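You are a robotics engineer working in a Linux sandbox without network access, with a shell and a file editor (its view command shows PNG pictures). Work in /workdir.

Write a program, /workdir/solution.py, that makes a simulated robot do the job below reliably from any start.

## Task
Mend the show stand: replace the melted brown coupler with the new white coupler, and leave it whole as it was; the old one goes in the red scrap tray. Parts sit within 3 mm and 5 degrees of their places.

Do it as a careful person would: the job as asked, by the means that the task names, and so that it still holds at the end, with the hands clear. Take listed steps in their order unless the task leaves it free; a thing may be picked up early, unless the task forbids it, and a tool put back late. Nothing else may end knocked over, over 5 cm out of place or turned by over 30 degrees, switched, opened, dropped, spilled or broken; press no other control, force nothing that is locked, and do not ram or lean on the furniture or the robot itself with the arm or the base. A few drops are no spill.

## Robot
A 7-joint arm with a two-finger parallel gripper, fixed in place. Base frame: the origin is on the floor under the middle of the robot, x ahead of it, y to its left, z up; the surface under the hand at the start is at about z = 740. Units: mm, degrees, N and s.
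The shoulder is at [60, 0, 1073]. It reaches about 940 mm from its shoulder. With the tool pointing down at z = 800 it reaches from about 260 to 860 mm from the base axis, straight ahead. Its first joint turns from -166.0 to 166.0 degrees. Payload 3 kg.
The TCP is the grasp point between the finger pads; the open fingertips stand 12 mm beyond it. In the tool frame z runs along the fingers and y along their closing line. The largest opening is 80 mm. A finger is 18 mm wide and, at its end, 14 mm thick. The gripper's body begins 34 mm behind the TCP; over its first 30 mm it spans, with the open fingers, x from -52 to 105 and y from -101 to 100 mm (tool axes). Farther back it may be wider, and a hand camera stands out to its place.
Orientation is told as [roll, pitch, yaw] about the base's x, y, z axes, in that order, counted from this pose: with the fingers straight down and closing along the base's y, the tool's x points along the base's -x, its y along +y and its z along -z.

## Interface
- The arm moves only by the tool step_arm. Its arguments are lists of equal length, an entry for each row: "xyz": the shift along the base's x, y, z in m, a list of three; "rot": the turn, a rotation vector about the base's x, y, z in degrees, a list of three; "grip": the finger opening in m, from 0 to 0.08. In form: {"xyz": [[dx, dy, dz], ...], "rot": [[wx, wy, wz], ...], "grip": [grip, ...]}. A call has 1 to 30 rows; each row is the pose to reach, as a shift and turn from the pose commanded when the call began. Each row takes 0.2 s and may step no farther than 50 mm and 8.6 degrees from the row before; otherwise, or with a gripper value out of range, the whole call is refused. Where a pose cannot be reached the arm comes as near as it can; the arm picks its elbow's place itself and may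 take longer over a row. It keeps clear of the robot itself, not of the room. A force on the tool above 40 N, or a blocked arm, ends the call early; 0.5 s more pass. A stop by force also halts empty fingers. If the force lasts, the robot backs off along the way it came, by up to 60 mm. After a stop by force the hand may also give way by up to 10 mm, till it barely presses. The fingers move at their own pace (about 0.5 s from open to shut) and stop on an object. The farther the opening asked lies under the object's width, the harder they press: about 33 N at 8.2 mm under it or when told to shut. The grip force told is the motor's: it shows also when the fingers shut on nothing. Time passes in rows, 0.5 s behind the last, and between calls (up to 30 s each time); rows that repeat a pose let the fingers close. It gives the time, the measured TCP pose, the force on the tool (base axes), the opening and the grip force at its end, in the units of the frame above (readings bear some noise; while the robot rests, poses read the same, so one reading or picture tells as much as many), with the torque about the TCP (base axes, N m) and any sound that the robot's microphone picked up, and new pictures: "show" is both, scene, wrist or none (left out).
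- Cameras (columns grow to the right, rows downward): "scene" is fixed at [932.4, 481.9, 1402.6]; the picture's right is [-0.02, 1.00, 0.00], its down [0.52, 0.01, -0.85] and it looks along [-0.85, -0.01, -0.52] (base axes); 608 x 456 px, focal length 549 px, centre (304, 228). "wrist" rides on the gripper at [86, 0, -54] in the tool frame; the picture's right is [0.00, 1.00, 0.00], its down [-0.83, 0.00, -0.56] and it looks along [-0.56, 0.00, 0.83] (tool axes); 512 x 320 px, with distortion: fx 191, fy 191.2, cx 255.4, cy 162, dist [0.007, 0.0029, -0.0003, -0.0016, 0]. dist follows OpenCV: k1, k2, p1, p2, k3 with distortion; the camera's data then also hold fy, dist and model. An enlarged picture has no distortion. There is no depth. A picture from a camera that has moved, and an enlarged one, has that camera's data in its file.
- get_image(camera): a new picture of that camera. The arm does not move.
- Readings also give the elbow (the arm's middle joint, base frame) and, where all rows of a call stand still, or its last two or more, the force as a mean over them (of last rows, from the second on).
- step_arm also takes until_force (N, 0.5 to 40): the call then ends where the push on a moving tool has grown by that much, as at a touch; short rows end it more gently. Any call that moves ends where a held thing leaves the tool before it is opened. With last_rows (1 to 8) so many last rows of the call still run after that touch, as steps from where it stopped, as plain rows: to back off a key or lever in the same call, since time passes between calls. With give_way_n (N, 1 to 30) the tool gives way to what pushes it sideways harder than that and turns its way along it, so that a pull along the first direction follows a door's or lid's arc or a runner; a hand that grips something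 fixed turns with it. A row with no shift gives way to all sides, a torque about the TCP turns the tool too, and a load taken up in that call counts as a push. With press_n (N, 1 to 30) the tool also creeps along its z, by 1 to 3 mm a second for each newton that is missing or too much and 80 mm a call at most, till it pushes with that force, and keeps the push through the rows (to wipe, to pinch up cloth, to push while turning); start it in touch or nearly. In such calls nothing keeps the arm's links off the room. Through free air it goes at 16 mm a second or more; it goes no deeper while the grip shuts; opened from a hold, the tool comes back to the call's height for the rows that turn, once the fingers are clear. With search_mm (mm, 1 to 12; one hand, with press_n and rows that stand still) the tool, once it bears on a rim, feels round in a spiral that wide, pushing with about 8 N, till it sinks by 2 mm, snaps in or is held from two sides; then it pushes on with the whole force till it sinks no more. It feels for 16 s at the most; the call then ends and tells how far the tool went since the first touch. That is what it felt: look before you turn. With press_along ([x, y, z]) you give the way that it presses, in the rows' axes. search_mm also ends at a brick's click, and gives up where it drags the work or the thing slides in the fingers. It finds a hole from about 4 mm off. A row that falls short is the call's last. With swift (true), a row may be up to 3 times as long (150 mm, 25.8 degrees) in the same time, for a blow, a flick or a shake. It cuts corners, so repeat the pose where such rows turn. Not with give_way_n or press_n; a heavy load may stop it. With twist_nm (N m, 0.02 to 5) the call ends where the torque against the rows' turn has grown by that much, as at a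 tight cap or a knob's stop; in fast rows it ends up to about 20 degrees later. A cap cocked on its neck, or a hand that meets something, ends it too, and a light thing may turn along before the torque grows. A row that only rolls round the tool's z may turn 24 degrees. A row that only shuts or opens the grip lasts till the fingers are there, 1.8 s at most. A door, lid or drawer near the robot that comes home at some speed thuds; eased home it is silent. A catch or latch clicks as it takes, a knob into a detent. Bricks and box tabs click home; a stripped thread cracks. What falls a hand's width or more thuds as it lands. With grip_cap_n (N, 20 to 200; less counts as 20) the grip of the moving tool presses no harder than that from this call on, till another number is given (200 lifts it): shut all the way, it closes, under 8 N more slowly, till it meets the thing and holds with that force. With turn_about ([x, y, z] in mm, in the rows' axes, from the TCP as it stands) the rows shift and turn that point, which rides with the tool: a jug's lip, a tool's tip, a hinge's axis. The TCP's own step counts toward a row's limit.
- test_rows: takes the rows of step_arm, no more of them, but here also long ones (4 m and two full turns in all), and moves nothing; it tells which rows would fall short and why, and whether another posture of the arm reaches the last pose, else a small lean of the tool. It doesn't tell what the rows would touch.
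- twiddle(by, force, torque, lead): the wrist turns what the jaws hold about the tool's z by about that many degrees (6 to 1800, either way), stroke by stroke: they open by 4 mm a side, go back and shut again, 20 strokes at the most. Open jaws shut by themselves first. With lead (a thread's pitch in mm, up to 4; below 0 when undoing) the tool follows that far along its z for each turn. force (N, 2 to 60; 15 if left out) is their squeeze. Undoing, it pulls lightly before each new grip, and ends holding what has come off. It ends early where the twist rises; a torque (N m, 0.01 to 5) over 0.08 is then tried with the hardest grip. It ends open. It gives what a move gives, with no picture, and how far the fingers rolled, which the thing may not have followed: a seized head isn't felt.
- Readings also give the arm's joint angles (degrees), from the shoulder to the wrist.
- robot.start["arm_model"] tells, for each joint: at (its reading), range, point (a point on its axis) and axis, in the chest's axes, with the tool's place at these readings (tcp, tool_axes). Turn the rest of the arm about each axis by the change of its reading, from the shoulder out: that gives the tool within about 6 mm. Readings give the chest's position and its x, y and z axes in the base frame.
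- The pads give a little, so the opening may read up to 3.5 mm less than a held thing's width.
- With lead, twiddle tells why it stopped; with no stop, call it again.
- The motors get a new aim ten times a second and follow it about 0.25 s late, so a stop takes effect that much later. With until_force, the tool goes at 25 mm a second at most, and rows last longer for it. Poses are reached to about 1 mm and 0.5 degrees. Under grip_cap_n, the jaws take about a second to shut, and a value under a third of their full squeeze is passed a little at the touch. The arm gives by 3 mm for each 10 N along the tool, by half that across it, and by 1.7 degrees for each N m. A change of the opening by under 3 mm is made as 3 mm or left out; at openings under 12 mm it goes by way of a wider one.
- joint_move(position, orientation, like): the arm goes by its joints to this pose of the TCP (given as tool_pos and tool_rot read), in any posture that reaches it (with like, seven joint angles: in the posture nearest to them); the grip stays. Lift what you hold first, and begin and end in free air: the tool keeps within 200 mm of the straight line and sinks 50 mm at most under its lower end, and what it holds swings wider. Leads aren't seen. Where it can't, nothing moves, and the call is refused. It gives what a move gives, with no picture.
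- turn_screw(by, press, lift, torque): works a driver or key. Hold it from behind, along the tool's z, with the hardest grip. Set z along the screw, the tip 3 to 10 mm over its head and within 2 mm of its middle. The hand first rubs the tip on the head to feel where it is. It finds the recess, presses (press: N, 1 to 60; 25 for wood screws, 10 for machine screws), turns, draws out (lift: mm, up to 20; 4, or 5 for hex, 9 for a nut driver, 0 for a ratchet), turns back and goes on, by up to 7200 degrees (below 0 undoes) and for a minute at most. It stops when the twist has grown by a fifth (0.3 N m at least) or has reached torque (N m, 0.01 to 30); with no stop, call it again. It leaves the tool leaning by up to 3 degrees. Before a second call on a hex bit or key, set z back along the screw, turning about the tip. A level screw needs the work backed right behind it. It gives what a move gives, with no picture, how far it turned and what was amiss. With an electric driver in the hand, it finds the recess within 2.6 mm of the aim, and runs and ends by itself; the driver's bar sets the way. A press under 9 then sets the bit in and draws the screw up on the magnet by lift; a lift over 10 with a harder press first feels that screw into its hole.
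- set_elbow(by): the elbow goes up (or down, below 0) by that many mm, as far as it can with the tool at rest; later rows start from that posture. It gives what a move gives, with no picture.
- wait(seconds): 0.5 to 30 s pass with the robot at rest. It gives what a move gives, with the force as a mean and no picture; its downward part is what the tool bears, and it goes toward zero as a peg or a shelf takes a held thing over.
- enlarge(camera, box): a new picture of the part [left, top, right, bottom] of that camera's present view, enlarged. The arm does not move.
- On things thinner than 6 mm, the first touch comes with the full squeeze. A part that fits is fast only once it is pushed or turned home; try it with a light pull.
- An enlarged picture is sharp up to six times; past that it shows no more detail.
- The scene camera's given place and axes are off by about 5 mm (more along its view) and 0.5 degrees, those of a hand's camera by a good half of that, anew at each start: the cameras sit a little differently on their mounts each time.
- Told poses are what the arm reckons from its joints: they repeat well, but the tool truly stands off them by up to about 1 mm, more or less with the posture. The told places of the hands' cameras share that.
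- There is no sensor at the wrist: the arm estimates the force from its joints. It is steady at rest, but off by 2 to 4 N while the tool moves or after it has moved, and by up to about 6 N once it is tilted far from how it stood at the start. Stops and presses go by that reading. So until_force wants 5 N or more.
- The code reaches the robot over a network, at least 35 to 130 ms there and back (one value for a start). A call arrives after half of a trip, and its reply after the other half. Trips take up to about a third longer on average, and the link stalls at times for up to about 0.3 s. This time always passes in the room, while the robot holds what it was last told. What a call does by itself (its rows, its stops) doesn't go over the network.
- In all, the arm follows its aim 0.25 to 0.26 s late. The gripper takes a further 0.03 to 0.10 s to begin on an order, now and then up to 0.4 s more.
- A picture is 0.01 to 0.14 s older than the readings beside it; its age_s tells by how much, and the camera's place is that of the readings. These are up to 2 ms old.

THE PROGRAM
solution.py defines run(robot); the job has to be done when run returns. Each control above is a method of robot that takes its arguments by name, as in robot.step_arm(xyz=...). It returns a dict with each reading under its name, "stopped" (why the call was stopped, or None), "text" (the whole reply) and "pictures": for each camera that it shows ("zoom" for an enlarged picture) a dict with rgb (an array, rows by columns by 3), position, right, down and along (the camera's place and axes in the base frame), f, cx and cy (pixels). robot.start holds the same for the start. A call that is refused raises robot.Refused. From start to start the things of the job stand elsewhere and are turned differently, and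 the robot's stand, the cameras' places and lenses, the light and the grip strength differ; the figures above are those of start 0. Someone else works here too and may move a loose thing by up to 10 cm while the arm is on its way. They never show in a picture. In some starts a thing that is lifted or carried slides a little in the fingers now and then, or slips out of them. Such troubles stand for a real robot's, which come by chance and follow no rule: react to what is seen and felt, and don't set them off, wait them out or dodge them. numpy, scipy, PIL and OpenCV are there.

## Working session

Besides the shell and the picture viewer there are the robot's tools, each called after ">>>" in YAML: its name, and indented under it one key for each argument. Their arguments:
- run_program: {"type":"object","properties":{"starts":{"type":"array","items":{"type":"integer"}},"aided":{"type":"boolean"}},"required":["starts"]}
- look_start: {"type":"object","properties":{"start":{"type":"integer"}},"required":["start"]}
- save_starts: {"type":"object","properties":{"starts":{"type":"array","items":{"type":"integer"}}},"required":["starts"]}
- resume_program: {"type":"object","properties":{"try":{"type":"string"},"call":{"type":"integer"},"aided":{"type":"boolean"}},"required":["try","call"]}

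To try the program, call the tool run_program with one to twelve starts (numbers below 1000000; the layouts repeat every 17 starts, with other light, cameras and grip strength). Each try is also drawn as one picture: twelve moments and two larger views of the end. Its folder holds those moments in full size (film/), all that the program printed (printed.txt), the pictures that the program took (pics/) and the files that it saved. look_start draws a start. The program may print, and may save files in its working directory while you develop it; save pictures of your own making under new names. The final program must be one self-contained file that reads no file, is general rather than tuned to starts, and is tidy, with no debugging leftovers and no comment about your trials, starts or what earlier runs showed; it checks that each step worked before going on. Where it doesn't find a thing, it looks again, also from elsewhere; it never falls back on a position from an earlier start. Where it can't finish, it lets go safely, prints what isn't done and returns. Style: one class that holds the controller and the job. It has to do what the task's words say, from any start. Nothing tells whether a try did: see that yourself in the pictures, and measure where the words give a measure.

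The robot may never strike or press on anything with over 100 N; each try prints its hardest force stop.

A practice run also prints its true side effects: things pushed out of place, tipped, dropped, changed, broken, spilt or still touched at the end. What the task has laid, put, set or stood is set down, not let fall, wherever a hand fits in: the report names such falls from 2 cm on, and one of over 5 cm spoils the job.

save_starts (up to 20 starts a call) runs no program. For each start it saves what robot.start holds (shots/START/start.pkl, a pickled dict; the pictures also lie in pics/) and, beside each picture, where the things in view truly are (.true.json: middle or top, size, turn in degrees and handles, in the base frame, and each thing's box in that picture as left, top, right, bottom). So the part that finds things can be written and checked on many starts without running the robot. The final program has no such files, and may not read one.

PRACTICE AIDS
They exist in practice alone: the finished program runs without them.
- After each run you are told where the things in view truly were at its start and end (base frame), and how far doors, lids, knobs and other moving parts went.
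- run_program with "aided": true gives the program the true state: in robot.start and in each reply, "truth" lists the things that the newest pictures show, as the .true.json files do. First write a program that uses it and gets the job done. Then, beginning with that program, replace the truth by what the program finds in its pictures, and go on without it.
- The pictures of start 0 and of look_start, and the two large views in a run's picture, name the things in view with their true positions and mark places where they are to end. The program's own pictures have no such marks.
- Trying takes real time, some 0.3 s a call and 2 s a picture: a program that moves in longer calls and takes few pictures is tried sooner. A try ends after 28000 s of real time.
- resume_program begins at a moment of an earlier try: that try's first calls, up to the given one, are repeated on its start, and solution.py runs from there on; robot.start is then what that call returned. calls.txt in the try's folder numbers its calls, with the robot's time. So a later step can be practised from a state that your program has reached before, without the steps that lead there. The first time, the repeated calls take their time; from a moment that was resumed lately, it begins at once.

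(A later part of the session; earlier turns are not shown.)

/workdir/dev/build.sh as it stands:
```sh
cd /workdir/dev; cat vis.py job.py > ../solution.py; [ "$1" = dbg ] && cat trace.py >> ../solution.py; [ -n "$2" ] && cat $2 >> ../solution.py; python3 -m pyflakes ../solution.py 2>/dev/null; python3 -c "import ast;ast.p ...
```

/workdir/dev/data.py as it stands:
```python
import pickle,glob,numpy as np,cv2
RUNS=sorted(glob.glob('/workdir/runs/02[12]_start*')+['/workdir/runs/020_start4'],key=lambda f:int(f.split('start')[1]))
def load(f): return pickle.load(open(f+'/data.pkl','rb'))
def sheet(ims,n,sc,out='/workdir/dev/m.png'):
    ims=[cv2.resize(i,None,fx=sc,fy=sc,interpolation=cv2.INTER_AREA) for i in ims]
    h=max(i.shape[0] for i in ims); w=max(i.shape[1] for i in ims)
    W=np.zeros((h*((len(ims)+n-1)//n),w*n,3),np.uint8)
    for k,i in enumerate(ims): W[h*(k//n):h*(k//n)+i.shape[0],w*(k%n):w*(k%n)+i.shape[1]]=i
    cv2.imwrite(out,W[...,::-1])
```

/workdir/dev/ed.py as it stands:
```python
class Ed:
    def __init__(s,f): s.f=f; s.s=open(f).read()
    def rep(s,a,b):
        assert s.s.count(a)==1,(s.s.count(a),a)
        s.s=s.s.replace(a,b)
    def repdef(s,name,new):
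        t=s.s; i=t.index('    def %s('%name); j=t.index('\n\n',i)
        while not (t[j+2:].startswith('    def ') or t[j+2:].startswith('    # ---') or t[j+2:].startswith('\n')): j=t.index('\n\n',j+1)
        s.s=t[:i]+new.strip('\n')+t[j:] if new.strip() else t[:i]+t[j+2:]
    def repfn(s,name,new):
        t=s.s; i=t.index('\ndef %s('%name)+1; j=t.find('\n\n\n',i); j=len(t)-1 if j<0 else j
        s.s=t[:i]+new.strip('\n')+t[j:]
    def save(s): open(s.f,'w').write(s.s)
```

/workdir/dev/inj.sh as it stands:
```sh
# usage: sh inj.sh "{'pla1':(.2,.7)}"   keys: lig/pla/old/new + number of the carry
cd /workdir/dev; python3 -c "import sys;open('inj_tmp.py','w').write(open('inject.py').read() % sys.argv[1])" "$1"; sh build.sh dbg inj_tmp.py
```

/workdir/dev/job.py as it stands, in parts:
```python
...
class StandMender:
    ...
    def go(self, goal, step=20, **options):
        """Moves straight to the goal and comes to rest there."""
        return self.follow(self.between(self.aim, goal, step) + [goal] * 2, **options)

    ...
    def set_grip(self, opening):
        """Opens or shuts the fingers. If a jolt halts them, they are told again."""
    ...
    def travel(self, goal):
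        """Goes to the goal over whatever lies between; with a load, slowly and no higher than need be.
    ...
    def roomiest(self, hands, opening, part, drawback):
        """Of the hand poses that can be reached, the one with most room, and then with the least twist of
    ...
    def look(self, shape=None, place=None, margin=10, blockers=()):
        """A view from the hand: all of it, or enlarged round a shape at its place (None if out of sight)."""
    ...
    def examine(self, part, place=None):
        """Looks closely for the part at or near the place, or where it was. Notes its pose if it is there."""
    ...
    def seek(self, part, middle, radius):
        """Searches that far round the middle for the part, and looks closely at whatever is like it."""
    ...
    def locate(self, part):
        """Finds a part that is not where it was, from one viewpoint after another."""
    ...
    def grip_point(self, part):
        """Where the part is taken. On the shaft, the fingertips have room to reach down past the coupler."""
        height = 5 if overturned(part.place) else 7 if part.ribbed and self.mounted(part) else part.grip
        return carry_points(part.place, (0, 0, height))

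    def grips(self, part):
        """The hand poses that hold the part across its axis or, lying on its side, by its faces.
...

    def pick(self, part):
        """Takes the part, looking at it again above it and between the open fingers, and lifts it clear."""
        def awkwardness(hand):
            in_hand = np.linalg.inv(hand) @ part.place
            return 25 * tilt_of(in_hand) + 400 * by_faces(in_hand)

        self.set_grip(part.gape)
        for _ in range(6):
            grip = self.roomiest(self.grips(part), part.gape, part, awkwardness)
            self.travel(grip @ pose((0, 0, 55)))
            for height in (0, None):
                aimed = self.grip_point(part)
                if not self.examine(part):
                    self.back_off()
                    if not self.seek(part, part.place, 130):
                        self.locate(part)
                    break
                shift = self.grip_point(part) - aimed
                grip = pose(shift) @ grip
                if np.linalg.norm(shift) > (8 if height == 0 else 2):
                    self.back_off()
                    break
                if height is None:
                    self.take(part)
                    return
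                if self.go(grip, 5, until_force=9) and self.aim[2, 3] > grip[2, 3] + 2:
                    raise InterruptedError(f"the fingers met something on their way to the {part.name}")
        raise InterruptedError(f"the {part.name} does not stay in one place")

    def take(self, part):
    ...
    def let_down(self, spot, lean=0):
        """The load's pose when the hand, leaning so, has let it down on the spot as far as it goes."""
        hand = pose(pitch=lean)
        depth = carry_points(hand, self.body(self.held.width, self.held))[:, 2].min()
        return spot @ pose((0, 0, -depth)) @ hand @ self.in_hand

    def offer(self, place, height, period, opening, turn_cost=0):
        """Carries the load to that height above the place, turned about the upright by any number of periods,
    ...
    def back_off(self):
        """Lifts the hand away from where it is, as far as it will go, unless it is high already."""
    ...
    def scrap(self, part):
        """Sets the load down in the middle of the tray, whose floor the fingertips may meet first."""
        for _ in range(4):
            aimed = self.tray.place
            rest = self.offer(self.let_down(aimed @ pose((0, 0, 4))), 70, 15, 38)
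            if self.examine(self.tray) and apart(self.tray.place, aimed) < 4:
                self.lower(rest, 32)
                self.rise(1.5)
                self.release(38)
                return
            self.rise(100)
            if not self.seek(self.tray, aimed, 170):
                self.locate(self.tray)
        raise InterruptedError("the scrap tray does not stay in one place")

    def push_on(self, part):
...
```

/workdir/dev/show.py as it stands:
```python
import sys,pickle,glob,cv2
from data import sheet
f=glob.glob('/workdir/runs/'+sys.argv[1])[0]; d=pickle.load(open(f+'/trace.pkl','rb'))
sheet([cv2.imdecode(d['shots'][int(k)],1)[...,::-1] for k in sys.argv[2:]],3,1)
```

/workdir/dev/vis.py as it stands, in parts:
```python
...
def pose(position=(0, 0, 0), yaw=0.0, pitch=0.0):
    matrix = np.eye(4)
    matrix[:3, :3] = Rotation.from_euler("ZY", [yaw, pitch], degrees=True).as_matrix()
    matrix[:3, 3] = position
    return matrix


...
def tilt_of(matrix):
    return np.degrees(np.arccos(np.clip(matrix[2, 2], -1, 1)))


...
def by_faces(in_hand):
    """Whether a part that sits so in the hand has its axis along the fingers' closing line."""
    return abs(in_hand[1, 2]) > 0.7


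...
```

>>> run_program:
  starts: [323,324,325,326,327,328,329,330]

```text
start 323: the program ran to its end; ended at 362 s after 309 calls; force stops 0; side effects: none; picture: runs/055_start323/film.png
truly, at the start (base frame, mm): new white coupler middle [242.0, 380.0, 747.0], turned 79.0 degrees; teal platter middle [110.0, 590.0, 814.0], turned 0.0 degrees; model lighthouse middle [110.0, 590.0, 866.0], turned 0.0 degrees; scrap tray top [328.0, 573.0, 744.0], turned -99.0 degrees; red scrap tray middle [328.0, 573.0, 755.0], turned -99.0 degrees
truly, at the end (base frame, mm): teal platter middle [110.0, 591.0, 814.0], turned -4.0 degrees; model lighthouse middle [110.0, 591.0, 866.0], turned 1.0 degrees; melted brown coupler middle [327.0, 570.0, 751.0], turned 59.0 degrees; scrap tray top [328.0, 573.0, 744.0], turned -99.0 degrees; red scrap tray middle [328.0, 573.0, 755.0], turned -99.0 degrees; show stand leaflet middle [138.0, 866.0, 873.0], turned 15.0 degrees
INJECTED drop of platter [91.7, 547.5, 848.7]
Trying again: the platter slipped out of the fingers
INJECTED drop of old coupler [144.8, 587.9, 827.3]
Trying again: the old coupler slipped out of the fingers
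INJECTED drop of new coupler [145.7, 532.6, 828.6]
Trying again: the new coupler slipped out of the fingers
INJECTED drop of platter [93.2, 549.2, 848.7]
Trying again: the platter slipped out of the fingers
The stand is mended.

start 324: the program ran to its end; ended at 712 s after 608 calls; force stops 0; side effects: show worn was dropped, not set down; picture: runs/055_start324/film.png
truly, at the start (base frame, mm): new white coupler middle [307.0, 577.0, 747.0], turned 119.0 degrees; teal platter middle [160.0, 640.0, 814.0], turned 0.0 degrees; model lighthouse middle [160.0, 640.0, 866.0], turned 0.0 degrees; scrap tray top [306.0, 676.0, 744.0], turned -88.0 degrees
truly, at the end (base frame, mm): new white coupler middle [307.0, 577.0, 747.0], turned 119.0 degrees; teal platter middle [85.0, 460.0, 757.0], turned 0.0 degrees; model lighthouse middle [-30.0, 595.0, 784.0], turned 15.0 degrees; melted brown coupler middle [207.0, 732.0, 747.0], turned 12.0 degrees; scrap tray top [308.0, 676.0, 744.0], turned -88.0 degrees; show stand leaflet middle [184.0, 884.0, 873.0], turned 10.0 degrees; red scrap tray middle [308.0, 676.0, 755.0], turned -88.0 degrees; black lead middle [535.0, 695.0, 743.0]; black plug middle [514.0, 583.0, 746.0], turned 0.0 degrees
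INJECTED drop of platter [142.6, 597.9, 848.6]
Trying again: the platter slipped out of the fingers
INJECTED drop of old coupler [295.7, 673.4, 825.7]
Trying again: the old coupler slipped out of the fingers
Trying again: the old coupler does not stay in one place
Trying again: the old coupler does not stay in one place
Trying again: the old coupler does not stay in one place
Trying again: the old coupler does not stay in one place
Trying again: the old coupler does not stay in one place
Trying again: the old coupler does not stay in one place
Trying again: the old coupler does not stay in one place
Stopped: the step failed time after time. Not done: put the old coupler in the tray, push the new coupler on, put the platter back, put the lighthouse back, check the tray.

start 325: the program ran to its end; ended at 376 s after 313 calls; force stops 0; side effects: none; picture: runs/055_start325/film.png
truly, at the start (base frame, mm): new white coupler middle [269.0, 576.0, 747.0], turned -133.0 degrees; teal platter middle [160.0, 690.0, 814.0], turned 0.0 degrees; model lighthouse middle [160.0, 690.0, 866.0], turned 0.0 degrees; scrap tray top [345.0, 712.0, 744.0], turned 0.0 degrees
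truly, at the end (base frame, mm): teal platter middle [160.0, 689.0, 814.0], turned 10.0 degrees; model lighthouse middle [160.0, 690.0, 866.0], turned 0.0 degrees; melted brown coupler middle [343.0, 711.0, 751.0], turned 26.0 degrees; scrap tray top [345.0, 712.0, 744.0], turned 0.0 degrees; red scrap tray middle [345.0, 712.0, 755.0], turned 0.0 degrees; show stand leaflet middle [215.0, 971.0, 873.0], turned -13.0 degrees
INJECTED drop of platter [142.1, 647.2, 849.7]
Trying again: the platter slipped out of the fingers
INJECTED drop of old coupler [252.9, 700.1, 826.7]
Trying again: the old coupler slipped out of the fingers
INJECTED drop of new coupler [206.9, 639.9, 828.3]
Trying again: the new coupler slipped out of the fingers
INJECTED drop of platter [160.3, 690.0, 846.7]
Trying again: the platter slipped out of the fingers
The stand is mended.

start 326: the program ran to its end; ended at 439 s after 370 calls; force stops 0; side effects: none; picture: runs/055_start326/film.png
truly, at the start (base frame, mm): new white coupler middle [304.0, 678.0, 747.0], turned -82.0 degrees; teal platter middle [110.0, 640.0, 814.0], turned 0.0 degrees; model lighthouse middle [110.0, 640.0, 866.0], turned 0.0 degrees; scrap tray top [272.0, 477.0, 744.0], turned 157.0 degrees
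truly, at the end (base frame, mm): teal platter middle [110.0, 640.0, 814.0], turned -37.0 degrees; model lighthouse middle [110.0, 640.0, 866.0], turned 0.0 degrees; melted brown coupler middle [270.0, 485.0, 751.0], turned 23.0 degrees; scrap tray top [273.0, 477.0, 744.0], turned 156.0 degrees; red scrap tray middle [273.0, 477.0, 755.0], turned 156.0 degrees; show stand leaflet middle [162.0, 895.0, 873.0], turned 16.0 degrees
INJECTED drop of platter [39.4, 471.2, 787.2]
Trying again: the platter slipped out of the fingers
INJECTED drop of old coupler [200.2, 551.2, 825.9]
Trying again: the old coupler slipped out of the fingers
INJECTED drop of new coupler [217.1, 661.0, 826.8]
Trying again: the new coupler slipped out of the fingers
INJECTED drop of platter [109.3, 640.5, 846.3]
Trying again: the platter slipped out of the fingers
The stand is mended.

start 327: the program ran to its end; ended at 415 s after 333 calls; force stops 0; side effects: none; picture: runs/055_start327/film.png
truly, at the start (base frame, mm): new white coupler middle [138.0, 487.0, 747.0], turned -90.0 degrees; teal platter middle [160.0, 590.0, 814.0], turned 0.0 degrees; model lighthouse middle [160.0, 590.0, 866.0], turned 0.0 degrees; scrap tray top [410.0, 547.0, 744.0], turned 70.0 degrees
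truly, at the end (base frame, mm): teal platter middle [160.0, 591.0, 814.0], turned -1.0 degrees; model lighthouse middle [160.0, 590.0, 866.0], turned 0.0 degrees; melted brown coupler middle [402.0, 547.0, 758.0], turned -139.0 degrees; scrap tray top [410.0, 547.0, 744.0], turned 70.0 degrees; show stand leaflet middle [265.0, 840.0, 873.0], turned 9.0 degrees; red scrap tray middle [410.0, 547.0, 755.0], turned 70.0 degrees
INJECTED drop of platter [285.6, 439.8, 787.5]
Trying again: the platter slipped out of the fingers
INJECTED drop of old coupler [205.7, 582.5, 826.8]
Trying again: the old coupler slipped out of the fingers
INJECTED drop of new coupler [159.5, 589.6, 823.1]
Trying again: the new coupler slipped out of the fingers
Trying again: a pose was out of reach
The stand is mended.

start 328: the program ran to its end; ended at 395 s after 333 calls; force stops 0; side effects: none; picture: runs/055_start328/film.png
truly, at the start (base frame, mm): new white coupler middle [155.0, 561.0, 747.0], turned -128.0 degrees; teal platter middle [10.0, 690.0, 814.0], turned 0.0 degrees; model lighthouse middle [10.0, 690.0, 866.0], turned 0.0 degrees; scrap tray top [230.0, 667.0, 744.0], turned 151.0 degrees
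truly, at the end (base frame, mm): teal platter middle [10.0, 691.0, 814.0], turned 0.0 degrees; model lighthouse middle [9.0, 691.0, 866.0], turned 0.0 degrees; melted brown coupler middle [230.0, 668.0, 751.0], turned -80.0 degrees; scrap tray top [230.0, 668.0, 744.0], turned 151.0 degrees; red scrap tray middle [230.0, 668.0, 755.0], turned 151.0 degrees; show stand leaflet middle [97.0, 948.0, 873.0], turned 2.0 degrees
INJECTED drop of platter [-62.8, 514.3, 796.5]
Trying again: the platter slipped out of the fingers
INJECTED drop of old coupler [195.4, 671.3, 826.1]
Trying again: the old coupler slipped out of the fingers
INJECTED drop of new coupler [87.2, 621.7, 829.0]
Trying again: the new coupler slipped out of the fingers
The stand is mended.

start 329: the program ran to its end; ended at 354 s after 322 calls; force stops 1, the hardest at 40 N; side effects: none; picture: runs/055_start329/film.png
truly, at the start (base frame, mm): new white coupler middle [731.0, 358.0, 747.0], turned 142.0 degrees; teal platter middle [601.0, 445.0, 814.0], turned -45.0 degrees; model lighthouse middle [601.0, 445.0, 866.0], turned -45.0 degrees; scrap tray top [709.0, 197.0, 744.0], turned 72.0 degrees
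truly, at the end (base frame, mm): teal platter middle [602.0, 446.0, 814.0], turned -46.0 degrees; model lighthouse middle [602.0, 445.0, 866.0], turned -45.0 degrees; melted brown coupler middle [709.0, 196.0, 751.0], turned -77.0 degrees; scrap tray top [710.0, 197.0, 744.0], turned 72.0 degrees; red scrap tray middle [710.0, 197.0, 755.0], turned 72.0 degrees; show stand leaflet middle [818.0, 645.0, 873.0], turned -44.0 degrees
INJECTED drop of platter [565.7, 445.1, 848.1]
Trying again: the platter slipped out of the fingers
INJECTED drop of old coupler [624.8, 391.5, 827.1]
Trying again: the old coupler slipped out of the fingers
INJECTED drop of new coupler [600.6, 444.8, 823.8]
Trying again: the new coupler slipped out of the fingers
INJECTED drop of platter [425.2, 445.5, 806.9]
Trying again: the platter slipped out of the fingers
The stand is mended.

start 330: the program ran to its end; ended at 436 s after 356 calls; force stops 0; side effects: none; picture: runs/055_start330/film.png
truly, at the start (base frame, mm): new white coupler middle [320.0, 605.0, 747.0], turned 180.0 degrees; teal platter middle [60.0, 690.0, 814.0], turned 0.0 degrees; model lighthouse middle [60.0, 690.0, 866.0], turned 0.0 degrees; scrap tray top [245.0, 712.0, 744.0], turned 0.0 degrees
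truly, at the end (base frame, mm): teal platter middle [60.0, 690.0, 814.0], turned -1.0 degrees; model lighthouse middle [60.0, 689.0, 866.0], turned 0.0 degrees; melted brown coupler middle [220.0, 720.0, 751.0], turned 1.0 degrees; scrap tray top [245.0, 712.0, 744.0], turned 0.0 degrees; red scrap tray middle [245.0, 712.0, 755.0], turned 0.0 degrees; show stand leaflet middle [147.0, 928.0, 873.0], turned -14.0 degrees
INJECTED drop of platter [16.4, 583.7, 849.6]
Trying again: the platter slipped out of the fingers
INJECTED drop of old coupler [246.7, 710.5, 826.1]
Trying again: the old coupler slipped out of the fingers
INJECTED drop of new coupler [61.1, 689.4, 827.9]
Trying again: the new coupler slipped out of the fingers
INJECTED drop of platter [60.2, 689.3, 849.8]
Trying again: the platter slipped out of the fingers
The stand is mended.
```

```bash
cd /workdir/dev; sed -n '/INJECTED drop of old/,$p' ../runs/055_start324/log.txt | head -64 | cut -c1-150; sed -n '/INJECTED drop of old/,$p' ../runs/055_start324/log.txt | grep roomiest | awk '{print $2,$3,$4,$5,$6}' | sort | uniq -c | sort -rn | head
```

```text
INJECTED drop of old coupler [295.7, 673.4, 825.7]
140 > lose 
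Trying again: the old coupler slipped out of the fingers
142 > back_off 
144 > bring old coupler 
144 > survey old coupler
     #33 examine lighthouse -> True q0.85 [-29.7 594.8 739.8 y95 t0.2]
     #34 examine platter -> True q0.84 [85.7 461.0 743.3 y80 t0.9]
     #35 examine old coupler -> False q0.19 [287.6 668.4 740.0 y27 t0.0]
     #36 examine new coupler -> True q0.76 [306.8 576.8 740.0 y123 t0.0]
     #37 examine scrap tray -> True q0.93 [307.6 676.1 740.0 y92 t0.0]
     #38 examine old coupler -> False q0.13 [287.7 667.5 740.0 y28 t0.0]
151 > chart 
     joints [75.8, 21.9, 6.4, 84.8, -1.6, 98.6, 2.2]
151 > locate old coupler
154 > seek old coupler [295.3 672.1 819.3 y-31 t4.1]
     #39 examine old coupler [208.3 732.1 740.0 y-31 t0.0] -> True q0.77 [207.2 732.1 740.0 y12 t0.0]
154 > chart 
     joints [70.1, 40.8, 1.3, 75.3, -4.7, 88.8, -7.9]
154 > pick old coupler
     roomiest [207.2 732.1 753.7 y80 t0.0]
     #40 examine old coupler -> True q0.80 [207.2 733.3 738.6 y12 t0.3]
     follow {'until_force': 9} [207.0 733.1 752.6 y80 t0.1] F[-0.9, 0.7, 1.5] op42.0 g0.0 t162.9  
     #41 examine old coupler -> False q0.00 [207.2 733.3 738.6 y12 t0.3]
163 > back_off 
166 > seek old coupler [207.2 733.3 738.6 y12 t0.3]
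     #42 examine old coupler [294.2 730.3 740.0 y12 t0.0] -> False q0.11 [293.7 730.1 740.0 y14 t0.0]
     #43 examine old coupler [207.2 733.3 740.0 y12 t0.0] -> True q0.90 [207.4 733.2 738.7 y12 t0.5]
     roomiest [207.3 733.2 752.4 y80 t0.0]
     #44 examine old coupler -> True q0.81 [207.2 732.4 740.0 y12 t0.0]
     follow {'until_force': 9} [207.2 732.4 753.5 y80 t0.2] F[-0.7, 0.9, 0.1] op42.0 g0.0 t174.1  
     #45 examine old coupler -> False q0.00 [207.2 732.4 740.0 y12 t0.0]
174 > back_off 
177 > seek old coupler [207.2 732.4 740.0 y12 t0.0]
     #46 examine old coupler [291.2 729.4 740.0 y12 t0.0] -> False q0.09 [291.3 730.4 740.0 y14 t0.0]
     #47 examine old coupler [207.2 735.4 740.0 y12 t0.0] -> True q0.76 [207.4 733.7 738.7 y12 t0.2]
     roomiest [207.4 733.7 752.4 y80 t0.0]
     #48 examine old coupler -> True q0.84 [207.4 733.2 738.7 y12 t0.2]
     follow {'until_force': 9} [207.3 733.5 752.5 y80 t0.2] F[-1.3, -0.6, -0.5] op42.0 g0.2 t185.1  
     #49 examine old coupler -> False q0.00 [207.4 733.2 738.7 y12 t0.2]
185 > back_off 
188 > seek old coupler [207.4 733.2 738.7 y12 t0.2]
     #50 examine old coupler [291.4 730.2 740.0 y12 t0.0] -> False q0.10 [291.7 729.3 752.3 y-60 t90.0]
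     #51 examine old coupler [207.4 733.2 740.0 y12 t0.0] -> True q0.76 [207.4 732.3 740.0 y12 t0.0]
     roomiest [207.4 732.3 753.7 y80 t0.0]
     #52 examine old coupler -> True q0.77 [207.2 732.2 740.0 y12 t0.0]
     follow {'until_force': 9} [207.6 732.0 753.6 y80 t0.2] F[-1.2, 0.3, 1.0] op42.0 g0.0 t196.3  
     #53 examine old coupler -> False q0.00 [207.2 732.2 740.0 y12 t0.0]
196 > back_off 
199 > seek old coupler [207.2 732.2 740.0 y12 t0.0]
     #54 examine old coupler [291.2 729.2 740.0 y12 t0.0] -> False q0.11 [292.3 729.8 751.3 y-60 t90.0]
     #55 examine old coupler [207.2 735.2 740.0 y12 t0.0] -> True q0.79 [206.9 731.9 740.0 y14 t0.0]
     roomiest [206.9 731.9 753.7 y65 t0.0]
     #56 examine old coupler -> True q0.85 [207.0 732.2 740.0 y12 t0.0]
     follow {'until_force': 9} [207.0 732.5 754.1 y66 t0.1] F[-1.3, 0.1, 0.1] op42.0 g0.0 t207.5  
     #57 examine old coupler -> False q0.00 [207.0 732.2 740.0 y12 t0.0]
208 > back_off 
210 > seek old coupler [207.0 732.2 740.0 y12 t0.0]
     #58 examine old coupler [246.0 645.2 786.0 y12 t0.0] -> False q0.27 [245.1 635.2 793.8 y90 t90.0]
     #59 examine old coupler [297.0 729.2 740.0 y12 t0.0] -> False q0.12 [303.4 731.0 753.5 y-75 t90.0]
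     #60 examine old coupler [252.0 645.2 779.0 y12 t0.0] -> False q0.26 [266.8 658.2 754.2 y-150 t90.0]
     #61 examine old coupler [207.0 732.2 740.0 y12 t0.0] -> True q0.87 [207.6 733.1 738.9 y12 t0.6]
     roomiest [207.7 733.2 752.6 y80 t0.0]
     #62 examine old coupler -> True q0.82 [207.6 733.1 738.9 y12 t0.6]
      2 [207.5 733.4 752.5 y80 t0.0]
      2 [207.5 733.3 752.4 y80 t0.0]
      2 [207.3 731.9 753.7 y65 t0.0]
      2 [207.2 732.3 753.7 y80 t0.0]
      2 [207.2 732.1 753.7 y80 t0.0]
      2 [207.0 732.3 753.7 y80 t0.0]
      2 [206.9 731.9 753.7 y65 t0.0]
      1 [207.7 733.4 752.5 y80 t0.0]
      1 [207.7 733.2 752.6 y80 t0.0]
      1 [207.6 733.4 752.4 y80 t0.0]
```

```bash
cd /workdir/dev; python3 show.py 055_start324 40 41 43; sed -n '/INJECTED drop of old/,$p' ../runs/041_start249/log.txt | grep -n "q0.00" | head -5; cp m.png a.png; python3 show.py 041_start249 42 43 48; python3 -c "
import cv2,numpy as np
cv2.imwrite('m.png',np.vstack([cv2.imread('a.png'),cv2.imread('m.png')]))"
```

```text
8:     #35 examine old coupler -> False q0.00 [276.7 645.5 818.8 y-25 t0.7]
11:     #38 examine old coupler -> False q0.00 [277.2 644.8 818.8 y-27 t0.7]
22:     #40 examine old coupler -> False q0.00 [265.0 615.9 755.0 y2 t180.0]
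29:     #43 examine old coupler -> False q0.00 [253.7 520.2 754.8 y-146 t177.2]
41:     #48 examine old coupler -> False q0.00 [253.9 521.1 755.2 y123 t179.2]
```

View /workdir/dev/m.png

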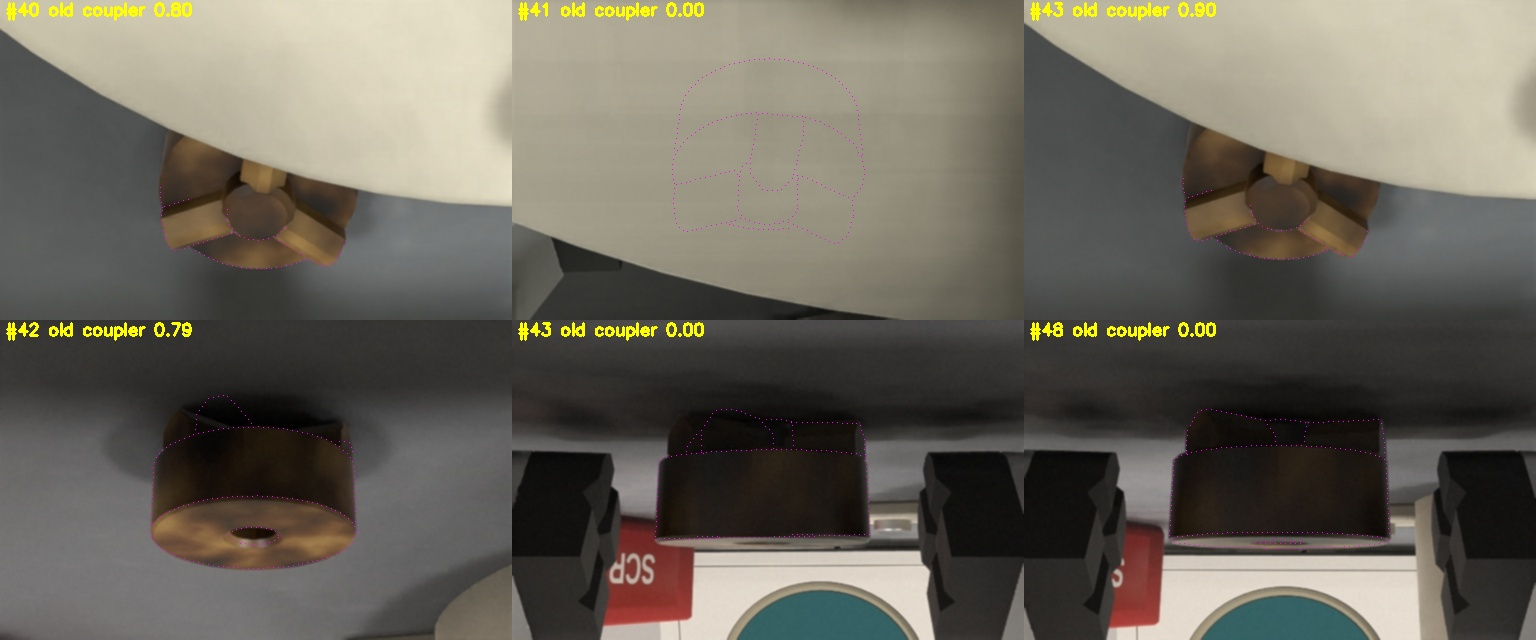

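```bash
cd /workdir/dev; python3 - <<'P'
from ed import Ed
e=Ed('job.py')
e.repdef('pick','''
    def pick(self, part):
        """Takes the part and lifts it clear, after looking at it from above and between the open fingers.
        There it may lie hidden or in shade, so later attempts do without that last look."""
        def awkwardness(hand):
            in_hand = np.linalg.inv(hand) @ part.place
            return 25 * tilt_of(in_hand) + 400 * by_faces(in_hand)

        self.set_grip(part.gape)
        for attempt in range(6):
            grip, aimed = self.roomiest(self.grips(part), part.gape, part, awkwardness), self.grip_point(part)
            self.travel(grip @ pose((0, 0, 55)))
            seen = self.examine(part)
            shift = self.grip_point(part) - aimed
            if seen and np.linalg.norm(shift) < 8:
                grip = pose(shift) @ grip
                if self.go(grip, 5, until_force=9) and self.aim[2, 3] > grip[2, 3] + 2:
                    raise InterruptedError(f"the fingers met something on their way to the {part.name}")
                seen = attempt > 1 or self.examine(part)
                if seen and np.linalg.norm(self.grip_point(part) - aimed - shift) < 2:
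                    self.take(part)
                    return
            self.back_off()
            if not (seen or self.seek(part, part.place, 130)):
                self.locate(part)
        raise InterruptedError(f"the {part.name} does not stay in one place")
''')
e.rep('''            rest = self.offer(self.let_down(aimed @ pose((0, 0, 4))), 70, 15, 38)
''','''            rest = self.offer(self.let_down(aimed @ pose((0, 0, 4))), 70, 15, 38)
''')
e.rep('''        raise InterruptedError("the scrap tray does not stay in one place")
''','''        raise InterruptedError(f"the tray for the {part.name} does not stay in one place")
''')
e.save()
P
cat inject.py; grep -B6 -A3 "out of reach" ../runs/055_start327/log.txt | cut -c1-160;  grep -B6 -A3 "out of reach" ../runs/041_start246/log.txt | cut -c1-160; sh inj.sh "{'old1':(.05,.9),'new1':(.2,1),'pla1':(.05,.9),'pla3':(.3,1)}"
```

```text
# ---- development fault injection
import random as _random
FAULT = %s
_follow, _travel, _mend = StandMender.follow, StandMender.travel, StandMender.mend
def _inj_mend(self):
    self._rng = _random.Random(str(self.reading['tool_pos']) + str(self.lens['rgb'].sum()))
    self._todo = {k: self._rng.uniform(*v) for k, v in FAULT.items()}; self._count = {}; self._arm = None
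    _mend(self)
def _inj_travel(self, goal):
    if self.held:
        n = self._count[self.held.name] = self._count.get(self.held.name, 0) + 1
        self._arm = self._todo.pop('%%s%%d' %% (self.held.name[:3], n), None)
    _travel(self, goal)
def _inj_follow(self, path, **k):
    if self._arm is not None and self.held:
        cut = max(1, min(int(self._arm * len(path)), len(path) - 3)); self._arm = None
        if cut > 20: _follow(self, path[:cut - 10]); path = path[cut - 10:]; cut = 10
        rows = self.rows(path[:cut + 3] + [path[cut + 2]] * 2)
        rows['grip'] = [0.0] * (cut - 1) + [(self.held.width + 5) / 1000] * 6
        self.reading = self.robot.step_arm(**rows); self.aim = self.hand()
        print('INJECTED drop of', self.held.name, self.reading['tool_pos'])
        return _follow(self, [self.aim] * 5)
    return _follow(self, path, **k)
StandMender.follow, StandMender.travel, StandMender.mend = _inj_follow, _inj_travel, _inj_mend
263 > take new coupler
     #67 examine new coupler -> True q0.79 [83.0 408.1 775.4 y174 t90.1] hue -0.25 -0.23 -0.17 inhand [-3.8 -0.4 -9.3 y-180 t90.0] op26.6
     free_spot [10.3 465.2 740.0 y-0 t0.0]
268 > offer [8.7 465.8 751.7 y27 t58.0] 
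     roomiest [9.0 464.1 761.5 y114 t32.0]
276 > lower [8.7 465.8 751.7 y-33 t58.0] 
Trying again: a pose was out of reach
277 > back_off 
     #68 examine new coupler -> True q0.82 [8.5 466.0 780.0 y-33 t58.2] hue -0.21 -0.19 -0.12 inhand [-3.8 -0.1 -9.4 y-180 t90.0] op26.2
278 > bring new coupler 
     #96 examine new coupler -> True q0.77 [374.7 542.3 775.2 y125 t90.3] hue -0.26 -0.25 -0.19 inhand [-4.3 0.0 -9.8 y1 t90.4] op26.9
     free_spot [285.4 409.5 740.0 y-0 t0.0]
270 > offer [284.5 410.8 751.7 y171 t58.4] 
     roomiest [284.3 409.2 762.3 y80 t32.0]
274 > lower [284.5 410.8 751.7 y126 t58.4] 
     follow {'until_force': 6} [285.0 409.3 768.7 y81 t31.8] F[1.5, -0.2, 2.3] op26.9  
Trying again: a pose was out of reach
276 > back_off 
     #97 examine new coupler -> True q0.72 [285.2 411.2 772.2 y126 t58.6] hue -0.24 -0.21 -0.15 inhand [-4.3 -0.1 -10.0 y1 t90.4] op26.9
     free_spot [285.4 409.5 740.0 y-0 t0.0]
1215 ../solution.py
```

>>> run_program:
  starts: [324,249,331,332,333,334,335,336]

```text
start 324: the program ran to its end; ended at 468 s after 402 calls; force stops 0; side effects: show worn was dropped, not set down; picture: runs/056_start324/film.png
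truly, at the start (base frame, mm): new white coupler middle [307.0, 577.0, 747.0], turned 119.0 degrees; teal platter middle [160.0, 640.0, 814.0], turned 0.0 degrees; model lighthouse middle [160.0, 640.0, 866.0], turned 0.0 degrees; scrap tray top [306.0, 676.0, 744.0], turned -88.0 degrees
truly, at the end (base frame, mm): teal platter middle [160.0, 641.0, 814.0], turned -1.0 degrees; model lighthouse middle [160.0, 641.0, 866.0], turned 0.0 degrees; melted brown coupler middle [289.0, 700.0, 751.0], turned 82.0 degrees; scrap tray top [306.0, 676.0, 744.0], turned -88.0 degrees; red scrap tray middle [306.0, 676.0, 755.0], turned -88.0 degrees; show stand leaflet middle [184.0, 884.0, 873.0], turned 10.0 degrees
INJECTED drop of platter [143.0, 597.7, 849.5]
Trying again: the platter slipped out of the fingers
INJECTED drop of old coupler [306.6, 676.5, 825.7]
Trying again: the old coupler slipped out of the fingers
INJECTED drop of new coupler [189.7, 627.4, 829.4]
Trying again: the new coupler slipped out of the fingers
INJECTED drop of platter [118.6, 540.6, 848.5]
Trying again: the platter slipped out of the fingers
The stand is mended.

start 249: the program ran to its end; ended at 362 s after 307 calls; force stops 0; side effects: none; picture: runs/056_start249/film.png
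truly, at the start (base frame, mm): new white coupler middle [311.0, 438.0, 747.0], turned -75.0 degrees; teal platter middle [160.0, 640.0, 814.0], turned 0.0 degrees; model lighthouse middle [160.0, 640.0, 866.0], turned 0.0 degrees; scrap tray top [372.0, 648.0, 744.0], turned -82.0 degrees
truly, at the end (base frame, mm): teal platter middle [160.0, 641.0, 814.0], turned -7.0 degrees; model lighthouse middle [160.0, 641.0, 866.0], turned 2.0 degrees; melted brown coupler middle [372.0, 649.0, 751.0], turned -152.0 degrees; scrap tray top [373.0, 649.0, 744.0], turned -82.0 degrees; red scrap tray middle [373.0, 649.0, 755.0], turned -82.0 degrees; show stand leaflet middle [194.0, 919.0, 873.0], turned -11.0 degrees
INJECTED drop of platter [124.9, 554.7, 849.9]
Trying again: the platter slipped out of the fingers
INJECTED drop of old coupler [289.8, 645.2, 825.6]
Trying again: the old coupler slipped out of the fingers
INJECTED drop of new coupler [263.4, 502.1, 780.8]
Trying again: the new coupler slipped out of the fingers
INJECTED drop of platter [127.1, 559.7, 850.1]
Trying again: the platter slipped out of the fingers
The stand is mended.

start 331: the program ran to its end; ended at 429 s after 349 calls; force stops 0; side effects: none; picture: runs/056_start331/film.png
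truly, at the start (base frame, mm): new white coupler middle [329.0, 507.0, 747.0], turned 124.0 degrees; teal platter middle [210.0, 590.0, 814.0], turned 0.0 degrees; model lighthouse middle [210.0, 590.0, 866.0], turned 0.0 degrees; scrap tray top [451.0, 507.0, 744.0], turned -94.0 degrees; red scrap tray middle [451.0, 507.0, 755.0], turned -94.0 degrees
truly, at the end (base frame, mm): teal platter middle [211.0, 590.0, 814.0], turned -3.0 degrees; model lighthouse middle [211.0, 590.0, 866.0], turned 0.0 degrees; melted brown coupler middle [452.0, 506.0, 751.0], turned 1.0 degrees; scrap tray top [452.0, 507.0, 744.0], turned -94.0 degrees; red scrap tray middle [452.0, 507.0, 755.0], turned -94.0 degrees; show stand leaflet middle [273.0, 863.0, 873.0], turned 6.0 degrees
INJECTED drop of platter [134.5, 410.0, 787.5]
Trying again: the platter slipped out of the fingers
INJECTED drop of old coupler [406.8, 521.6, 825.8]
Trying again: the old coupler slipped out of the fingers
INJECTED drop of new coupler [273.8, 546.4, 828.6]
Trying again: the new coupler slipped out of the fingers
The stand is mended.

start 332: the program ran to its end; ended at 366 s after 313 calls; force stops 0; side effects: none; picture: runs/056_start332/film.png
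truly, at the start (base frame, mm): new white coupler middle [352.0, 667.0, 747.0], turned -123.0 degrees; teal platter middle [210.0, 590.0, 814.0], turned 0.0 degrees; model lighthouse middle [210.0, 590.0, 866.0], turned 0.0 degrees; scrap tray top [462.0, 496.0, 744.0], turned -47.0 degrees
truly, at the end (base frame, mm): teal platter middle [211.0, 590.0, 814.0], turned 1.0 degrees; model lighthouse middle [211.0, 590.0, 866.0], turned 0.0 degrees; melted brown coupler middle [463.0, 497.0, 751.0], turned -8.0 degrees; scrap tray top [463.0, 496.0, 744.0], turned -47.0 degrees; show stand leaflet middle [297.0, 829.0, 873.0], turned 2.0 degrees; red scrap tray middle [463.0, 496.0, 755.0], turned -47.0 degrees
INJECTED drop of platter [148.3, 442.3, 840.0]
Trying again: the platter slipped out of the fingers
Trying again: the platter slipped out of the fingers
INJECTED drop of platter [134.7, 411.0, 786.2]
Trying again: the platter slipped out of the fingers
INJECTED drop of old coupler [253.3, 573.8, 826.8]
Trying again: the old coupler slipped out of the fingers
INJECTED drop of new coupler [275.7, 625.7, 828.4]
Trying again: the new coupler slipped out of the fingers
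The stand is mended.

start 333: the program ran to its end; ended at 359 s after 295 calls; force stops 0; side effects: none; picture: runs/056_start333/film.png
truly, at the start (base frame, mm): new white coupler middle [325.0, 595.0, 747.0], turned -147.0 degrees; teal platter middle [160.0, 590.0, 814.0], turned 0.0 degrees; model lighthouse middle [160.0, 590.0, 866.0], turned 0.0 degrees; scrap tray top [311.0, 446.0, 744.0], turned -91.0 degrees
truly, at the end (base frame, mm): teal platter middle [160.0, 591.0, 814.0], turned 6.0 degrees; model lighthouse middle [160.0, 591.0, 866.0], turned 1.0 degrees; melted brown coupler middle [312.0, 446.0, 751.0], turned -119.0 degrees; scrap tray top [312.0, 446.0, 744.0], turned -91.0 degrees; red scrap tray middle [312.0, 446.0, 755.0], turned -91.0 degrees; show stand leaflet middle [163.0, 846.0, 873.0], turned 0.0 degrees
INJECTED drop of platter [125.3, 505.6, 849.9]
Trying again: the platter slipped out of the fingers
INJECTED drop of old coupler [253.5, 502.2, 825.9]
Trying again: the old coupler slipped out of the fingers
INJECTED drop of new coupler [270.5, 593.3, 827.5]
Trying again: the new coupler slipped out of the fingers
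INJECTED drop of platter [161.0, 590.8, 847.5]
Trying again: the platter slipped out of the fingers
The stand is mended.

start 334: the program ran to its end; ended at 338 s after 298 calls; force stops 0; side effects: none; picture: runs/056_start334/film.png
truly, at the start (base frame, mm): new white coupler middle [311.0, 438.0, 747.0], turned -75.0 degrees; teal platter middle [160.0, 640.0, 814.0], turned 0.0 degrees; model lighthouse middle [160.0, 640.0, 866.0], turned 0.0 degrees; scrap tray top [372.0, 648.0, 744.0], turned -82.0 degrees
truly, at the end (base frame, mm): teal platter middle [160.0, 641.0, 814.0], turned 134.0 degrees; model lighthouse middle [160.0, 641.0, 866.0], turned 0.0 degrees; melted brown coupler middle [352.0, 650.0, 751.0], turned -32.0 degrees; scrap tray top [372.0, 648.0, 744.0], turned -82.0 degrees; red scrap tray middle [372.0, 648.0, 755.0], turned -82.0 degrees; show stand leaflet middle [194.0, 919.0, 873.0], turned -11.0 degrees
INJECTED drop of platter [85.5, 459.7, 785.6]
Trying again: the platter slipped out of the fingers
INJECTED drop of old coupler [372.5, 648.2, 826.2]
Trying again: the old coupler slipped out of the fingers
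INJECTED drop of new coupler [222.1, 556.7, 828.6]
Trying again: the new coupler slipped out of the fingers
INJECTED drop of platter [130.8, 570.0, 849.6]
Trying again: the platter slipped out of the fingers
The stand is mended.

start 335: the program ran to its end; ended at 669 s after 701 calls; force stops 1, the hardest at 40 N; side effects: show worn on the floor; picture: runs/056_start335/film.png
truly, at the start (base frame, mm): new white coupler middle [185.0, 479.0, 747.0], turned 40.0 degrees; teal platter middle [110.0, 640.0, 814.0], turned 0.0 degrees; model lighthouse middle [110.0, 640.0, 866.0], turned 0.0 degrees; scrap tray top [339.0, 617.0, 744.0], turned -59.0 degrees
truly, at the end (base frame, mm): teal platter middle [110.0, 640.0, 814.0], turned -1.0 degrees; model lighthouse middle [110.0, 640.0, 866.0], turned 0.0 degrees; scrap tray top [340.0, 617.0, 744.0], turned -59.0 degrees; red scrap tray middle [340.0, 617.0, 755.0], turned -59.0 degrees; show stand leaflet middle [190.0, 900.0, 873.0], turned -9.0 degrees; black plug middle [464.0, 583.0, 746.0], turned 0.0 degrees
INJECTED drop of platter [35.4, 460.1, 786.0]
Trying again: the platter slipped out of the fingers
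INJECTED drop of old coupler [237.4, 627.2, 826.3]
Trying again: the old coupler slipped out of the fingers
INJECTED drop of new coupler [114.9, 630.0, 828.4]
Trying again: the new coupler slipped out of the fingers
Trying again: the old coupler does not stay in one place
Stopped: the old coupler is nowhere to be seen. Not done: check the tray.

start 336: the program ran to its end; ended at 313 s after 266 calls; force stops 0; side effects: none; picture: runs/056_start336/film.png
truly, at the start (base frame, mm): new white coupler middle [289.0, 728.0, 747.0], turned -15.0 degrees; teal platter middle [160.0, 690.0, 814.0], turned 0.0 degrees; model lighthouse middle [160.0, 690.0, 866.0], turned 0.0 degrees; scrap tray top [411.0, 631.0, 744.0], turned 132.0 degrees
truly, at the end (base frame, mm): teal platter middle [159.0, 690.0, 814.0], turned 0.0 degrees; model lighthouse middle [159.0, 689.0, 866.0], turned 0.0 degrees; melted brown coupler middle [409.0, 631.0, 751.0], turned -6.0 degrees; scrap tray top [411.0, 631.0, 744.0], turned 132.0 degrees; show stand leaflet middle [177.0, 922.0, 873.0], turned 1.0 degrees; red scrap tray middle [411.0, 631.0, 755.0], turned 132.0 degrees
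INJECTED drop of platter [90.5, 520.4, 816.1]
Trying again: the platter slipped out of the fingers
INJECTED drop of old coupler [194.7, 681.7, 826.8]
Trying again: the old coupler slipped out of the fingers
INJECTED drop of new coupler [238.8, 713.0, 828.5]
Trying again: the new coupler slipped out of the fingers
The stand is mended.
```

```bash
cd /workdir; ls; ls runs | tail -20; cat runs/056_start335/printed.txt | head -80
```

```text
dev
pics
runs
shots
solution.py
start0
054_start319
054_start320
054_start321
054_start322
055_start323
055_start324
055_start325
055_start326
055_start327
055_start328
055_start329
055_start330
056_start249
056_start324
056_start331
056_start332
056_start333
056_start334
056_start335
056_start336
INJECTED drop of platter [35.4, 460.1, 786.0]
Trying again: the platter slipped out of the fingers
INJECTED drop of old coupler [237.4, 627.2, 826.3]
Trying again: the old coupler slipped out of the fingers
INJECTED drop of new coupler [114.9, 630.0, 828.4]
Trying again: the new coupler slipped out of the fingers
Trying again: the old coupler does not stay in one place
Stopped: the old coupler is nowhere to be seen. Not done: check the tray.
```

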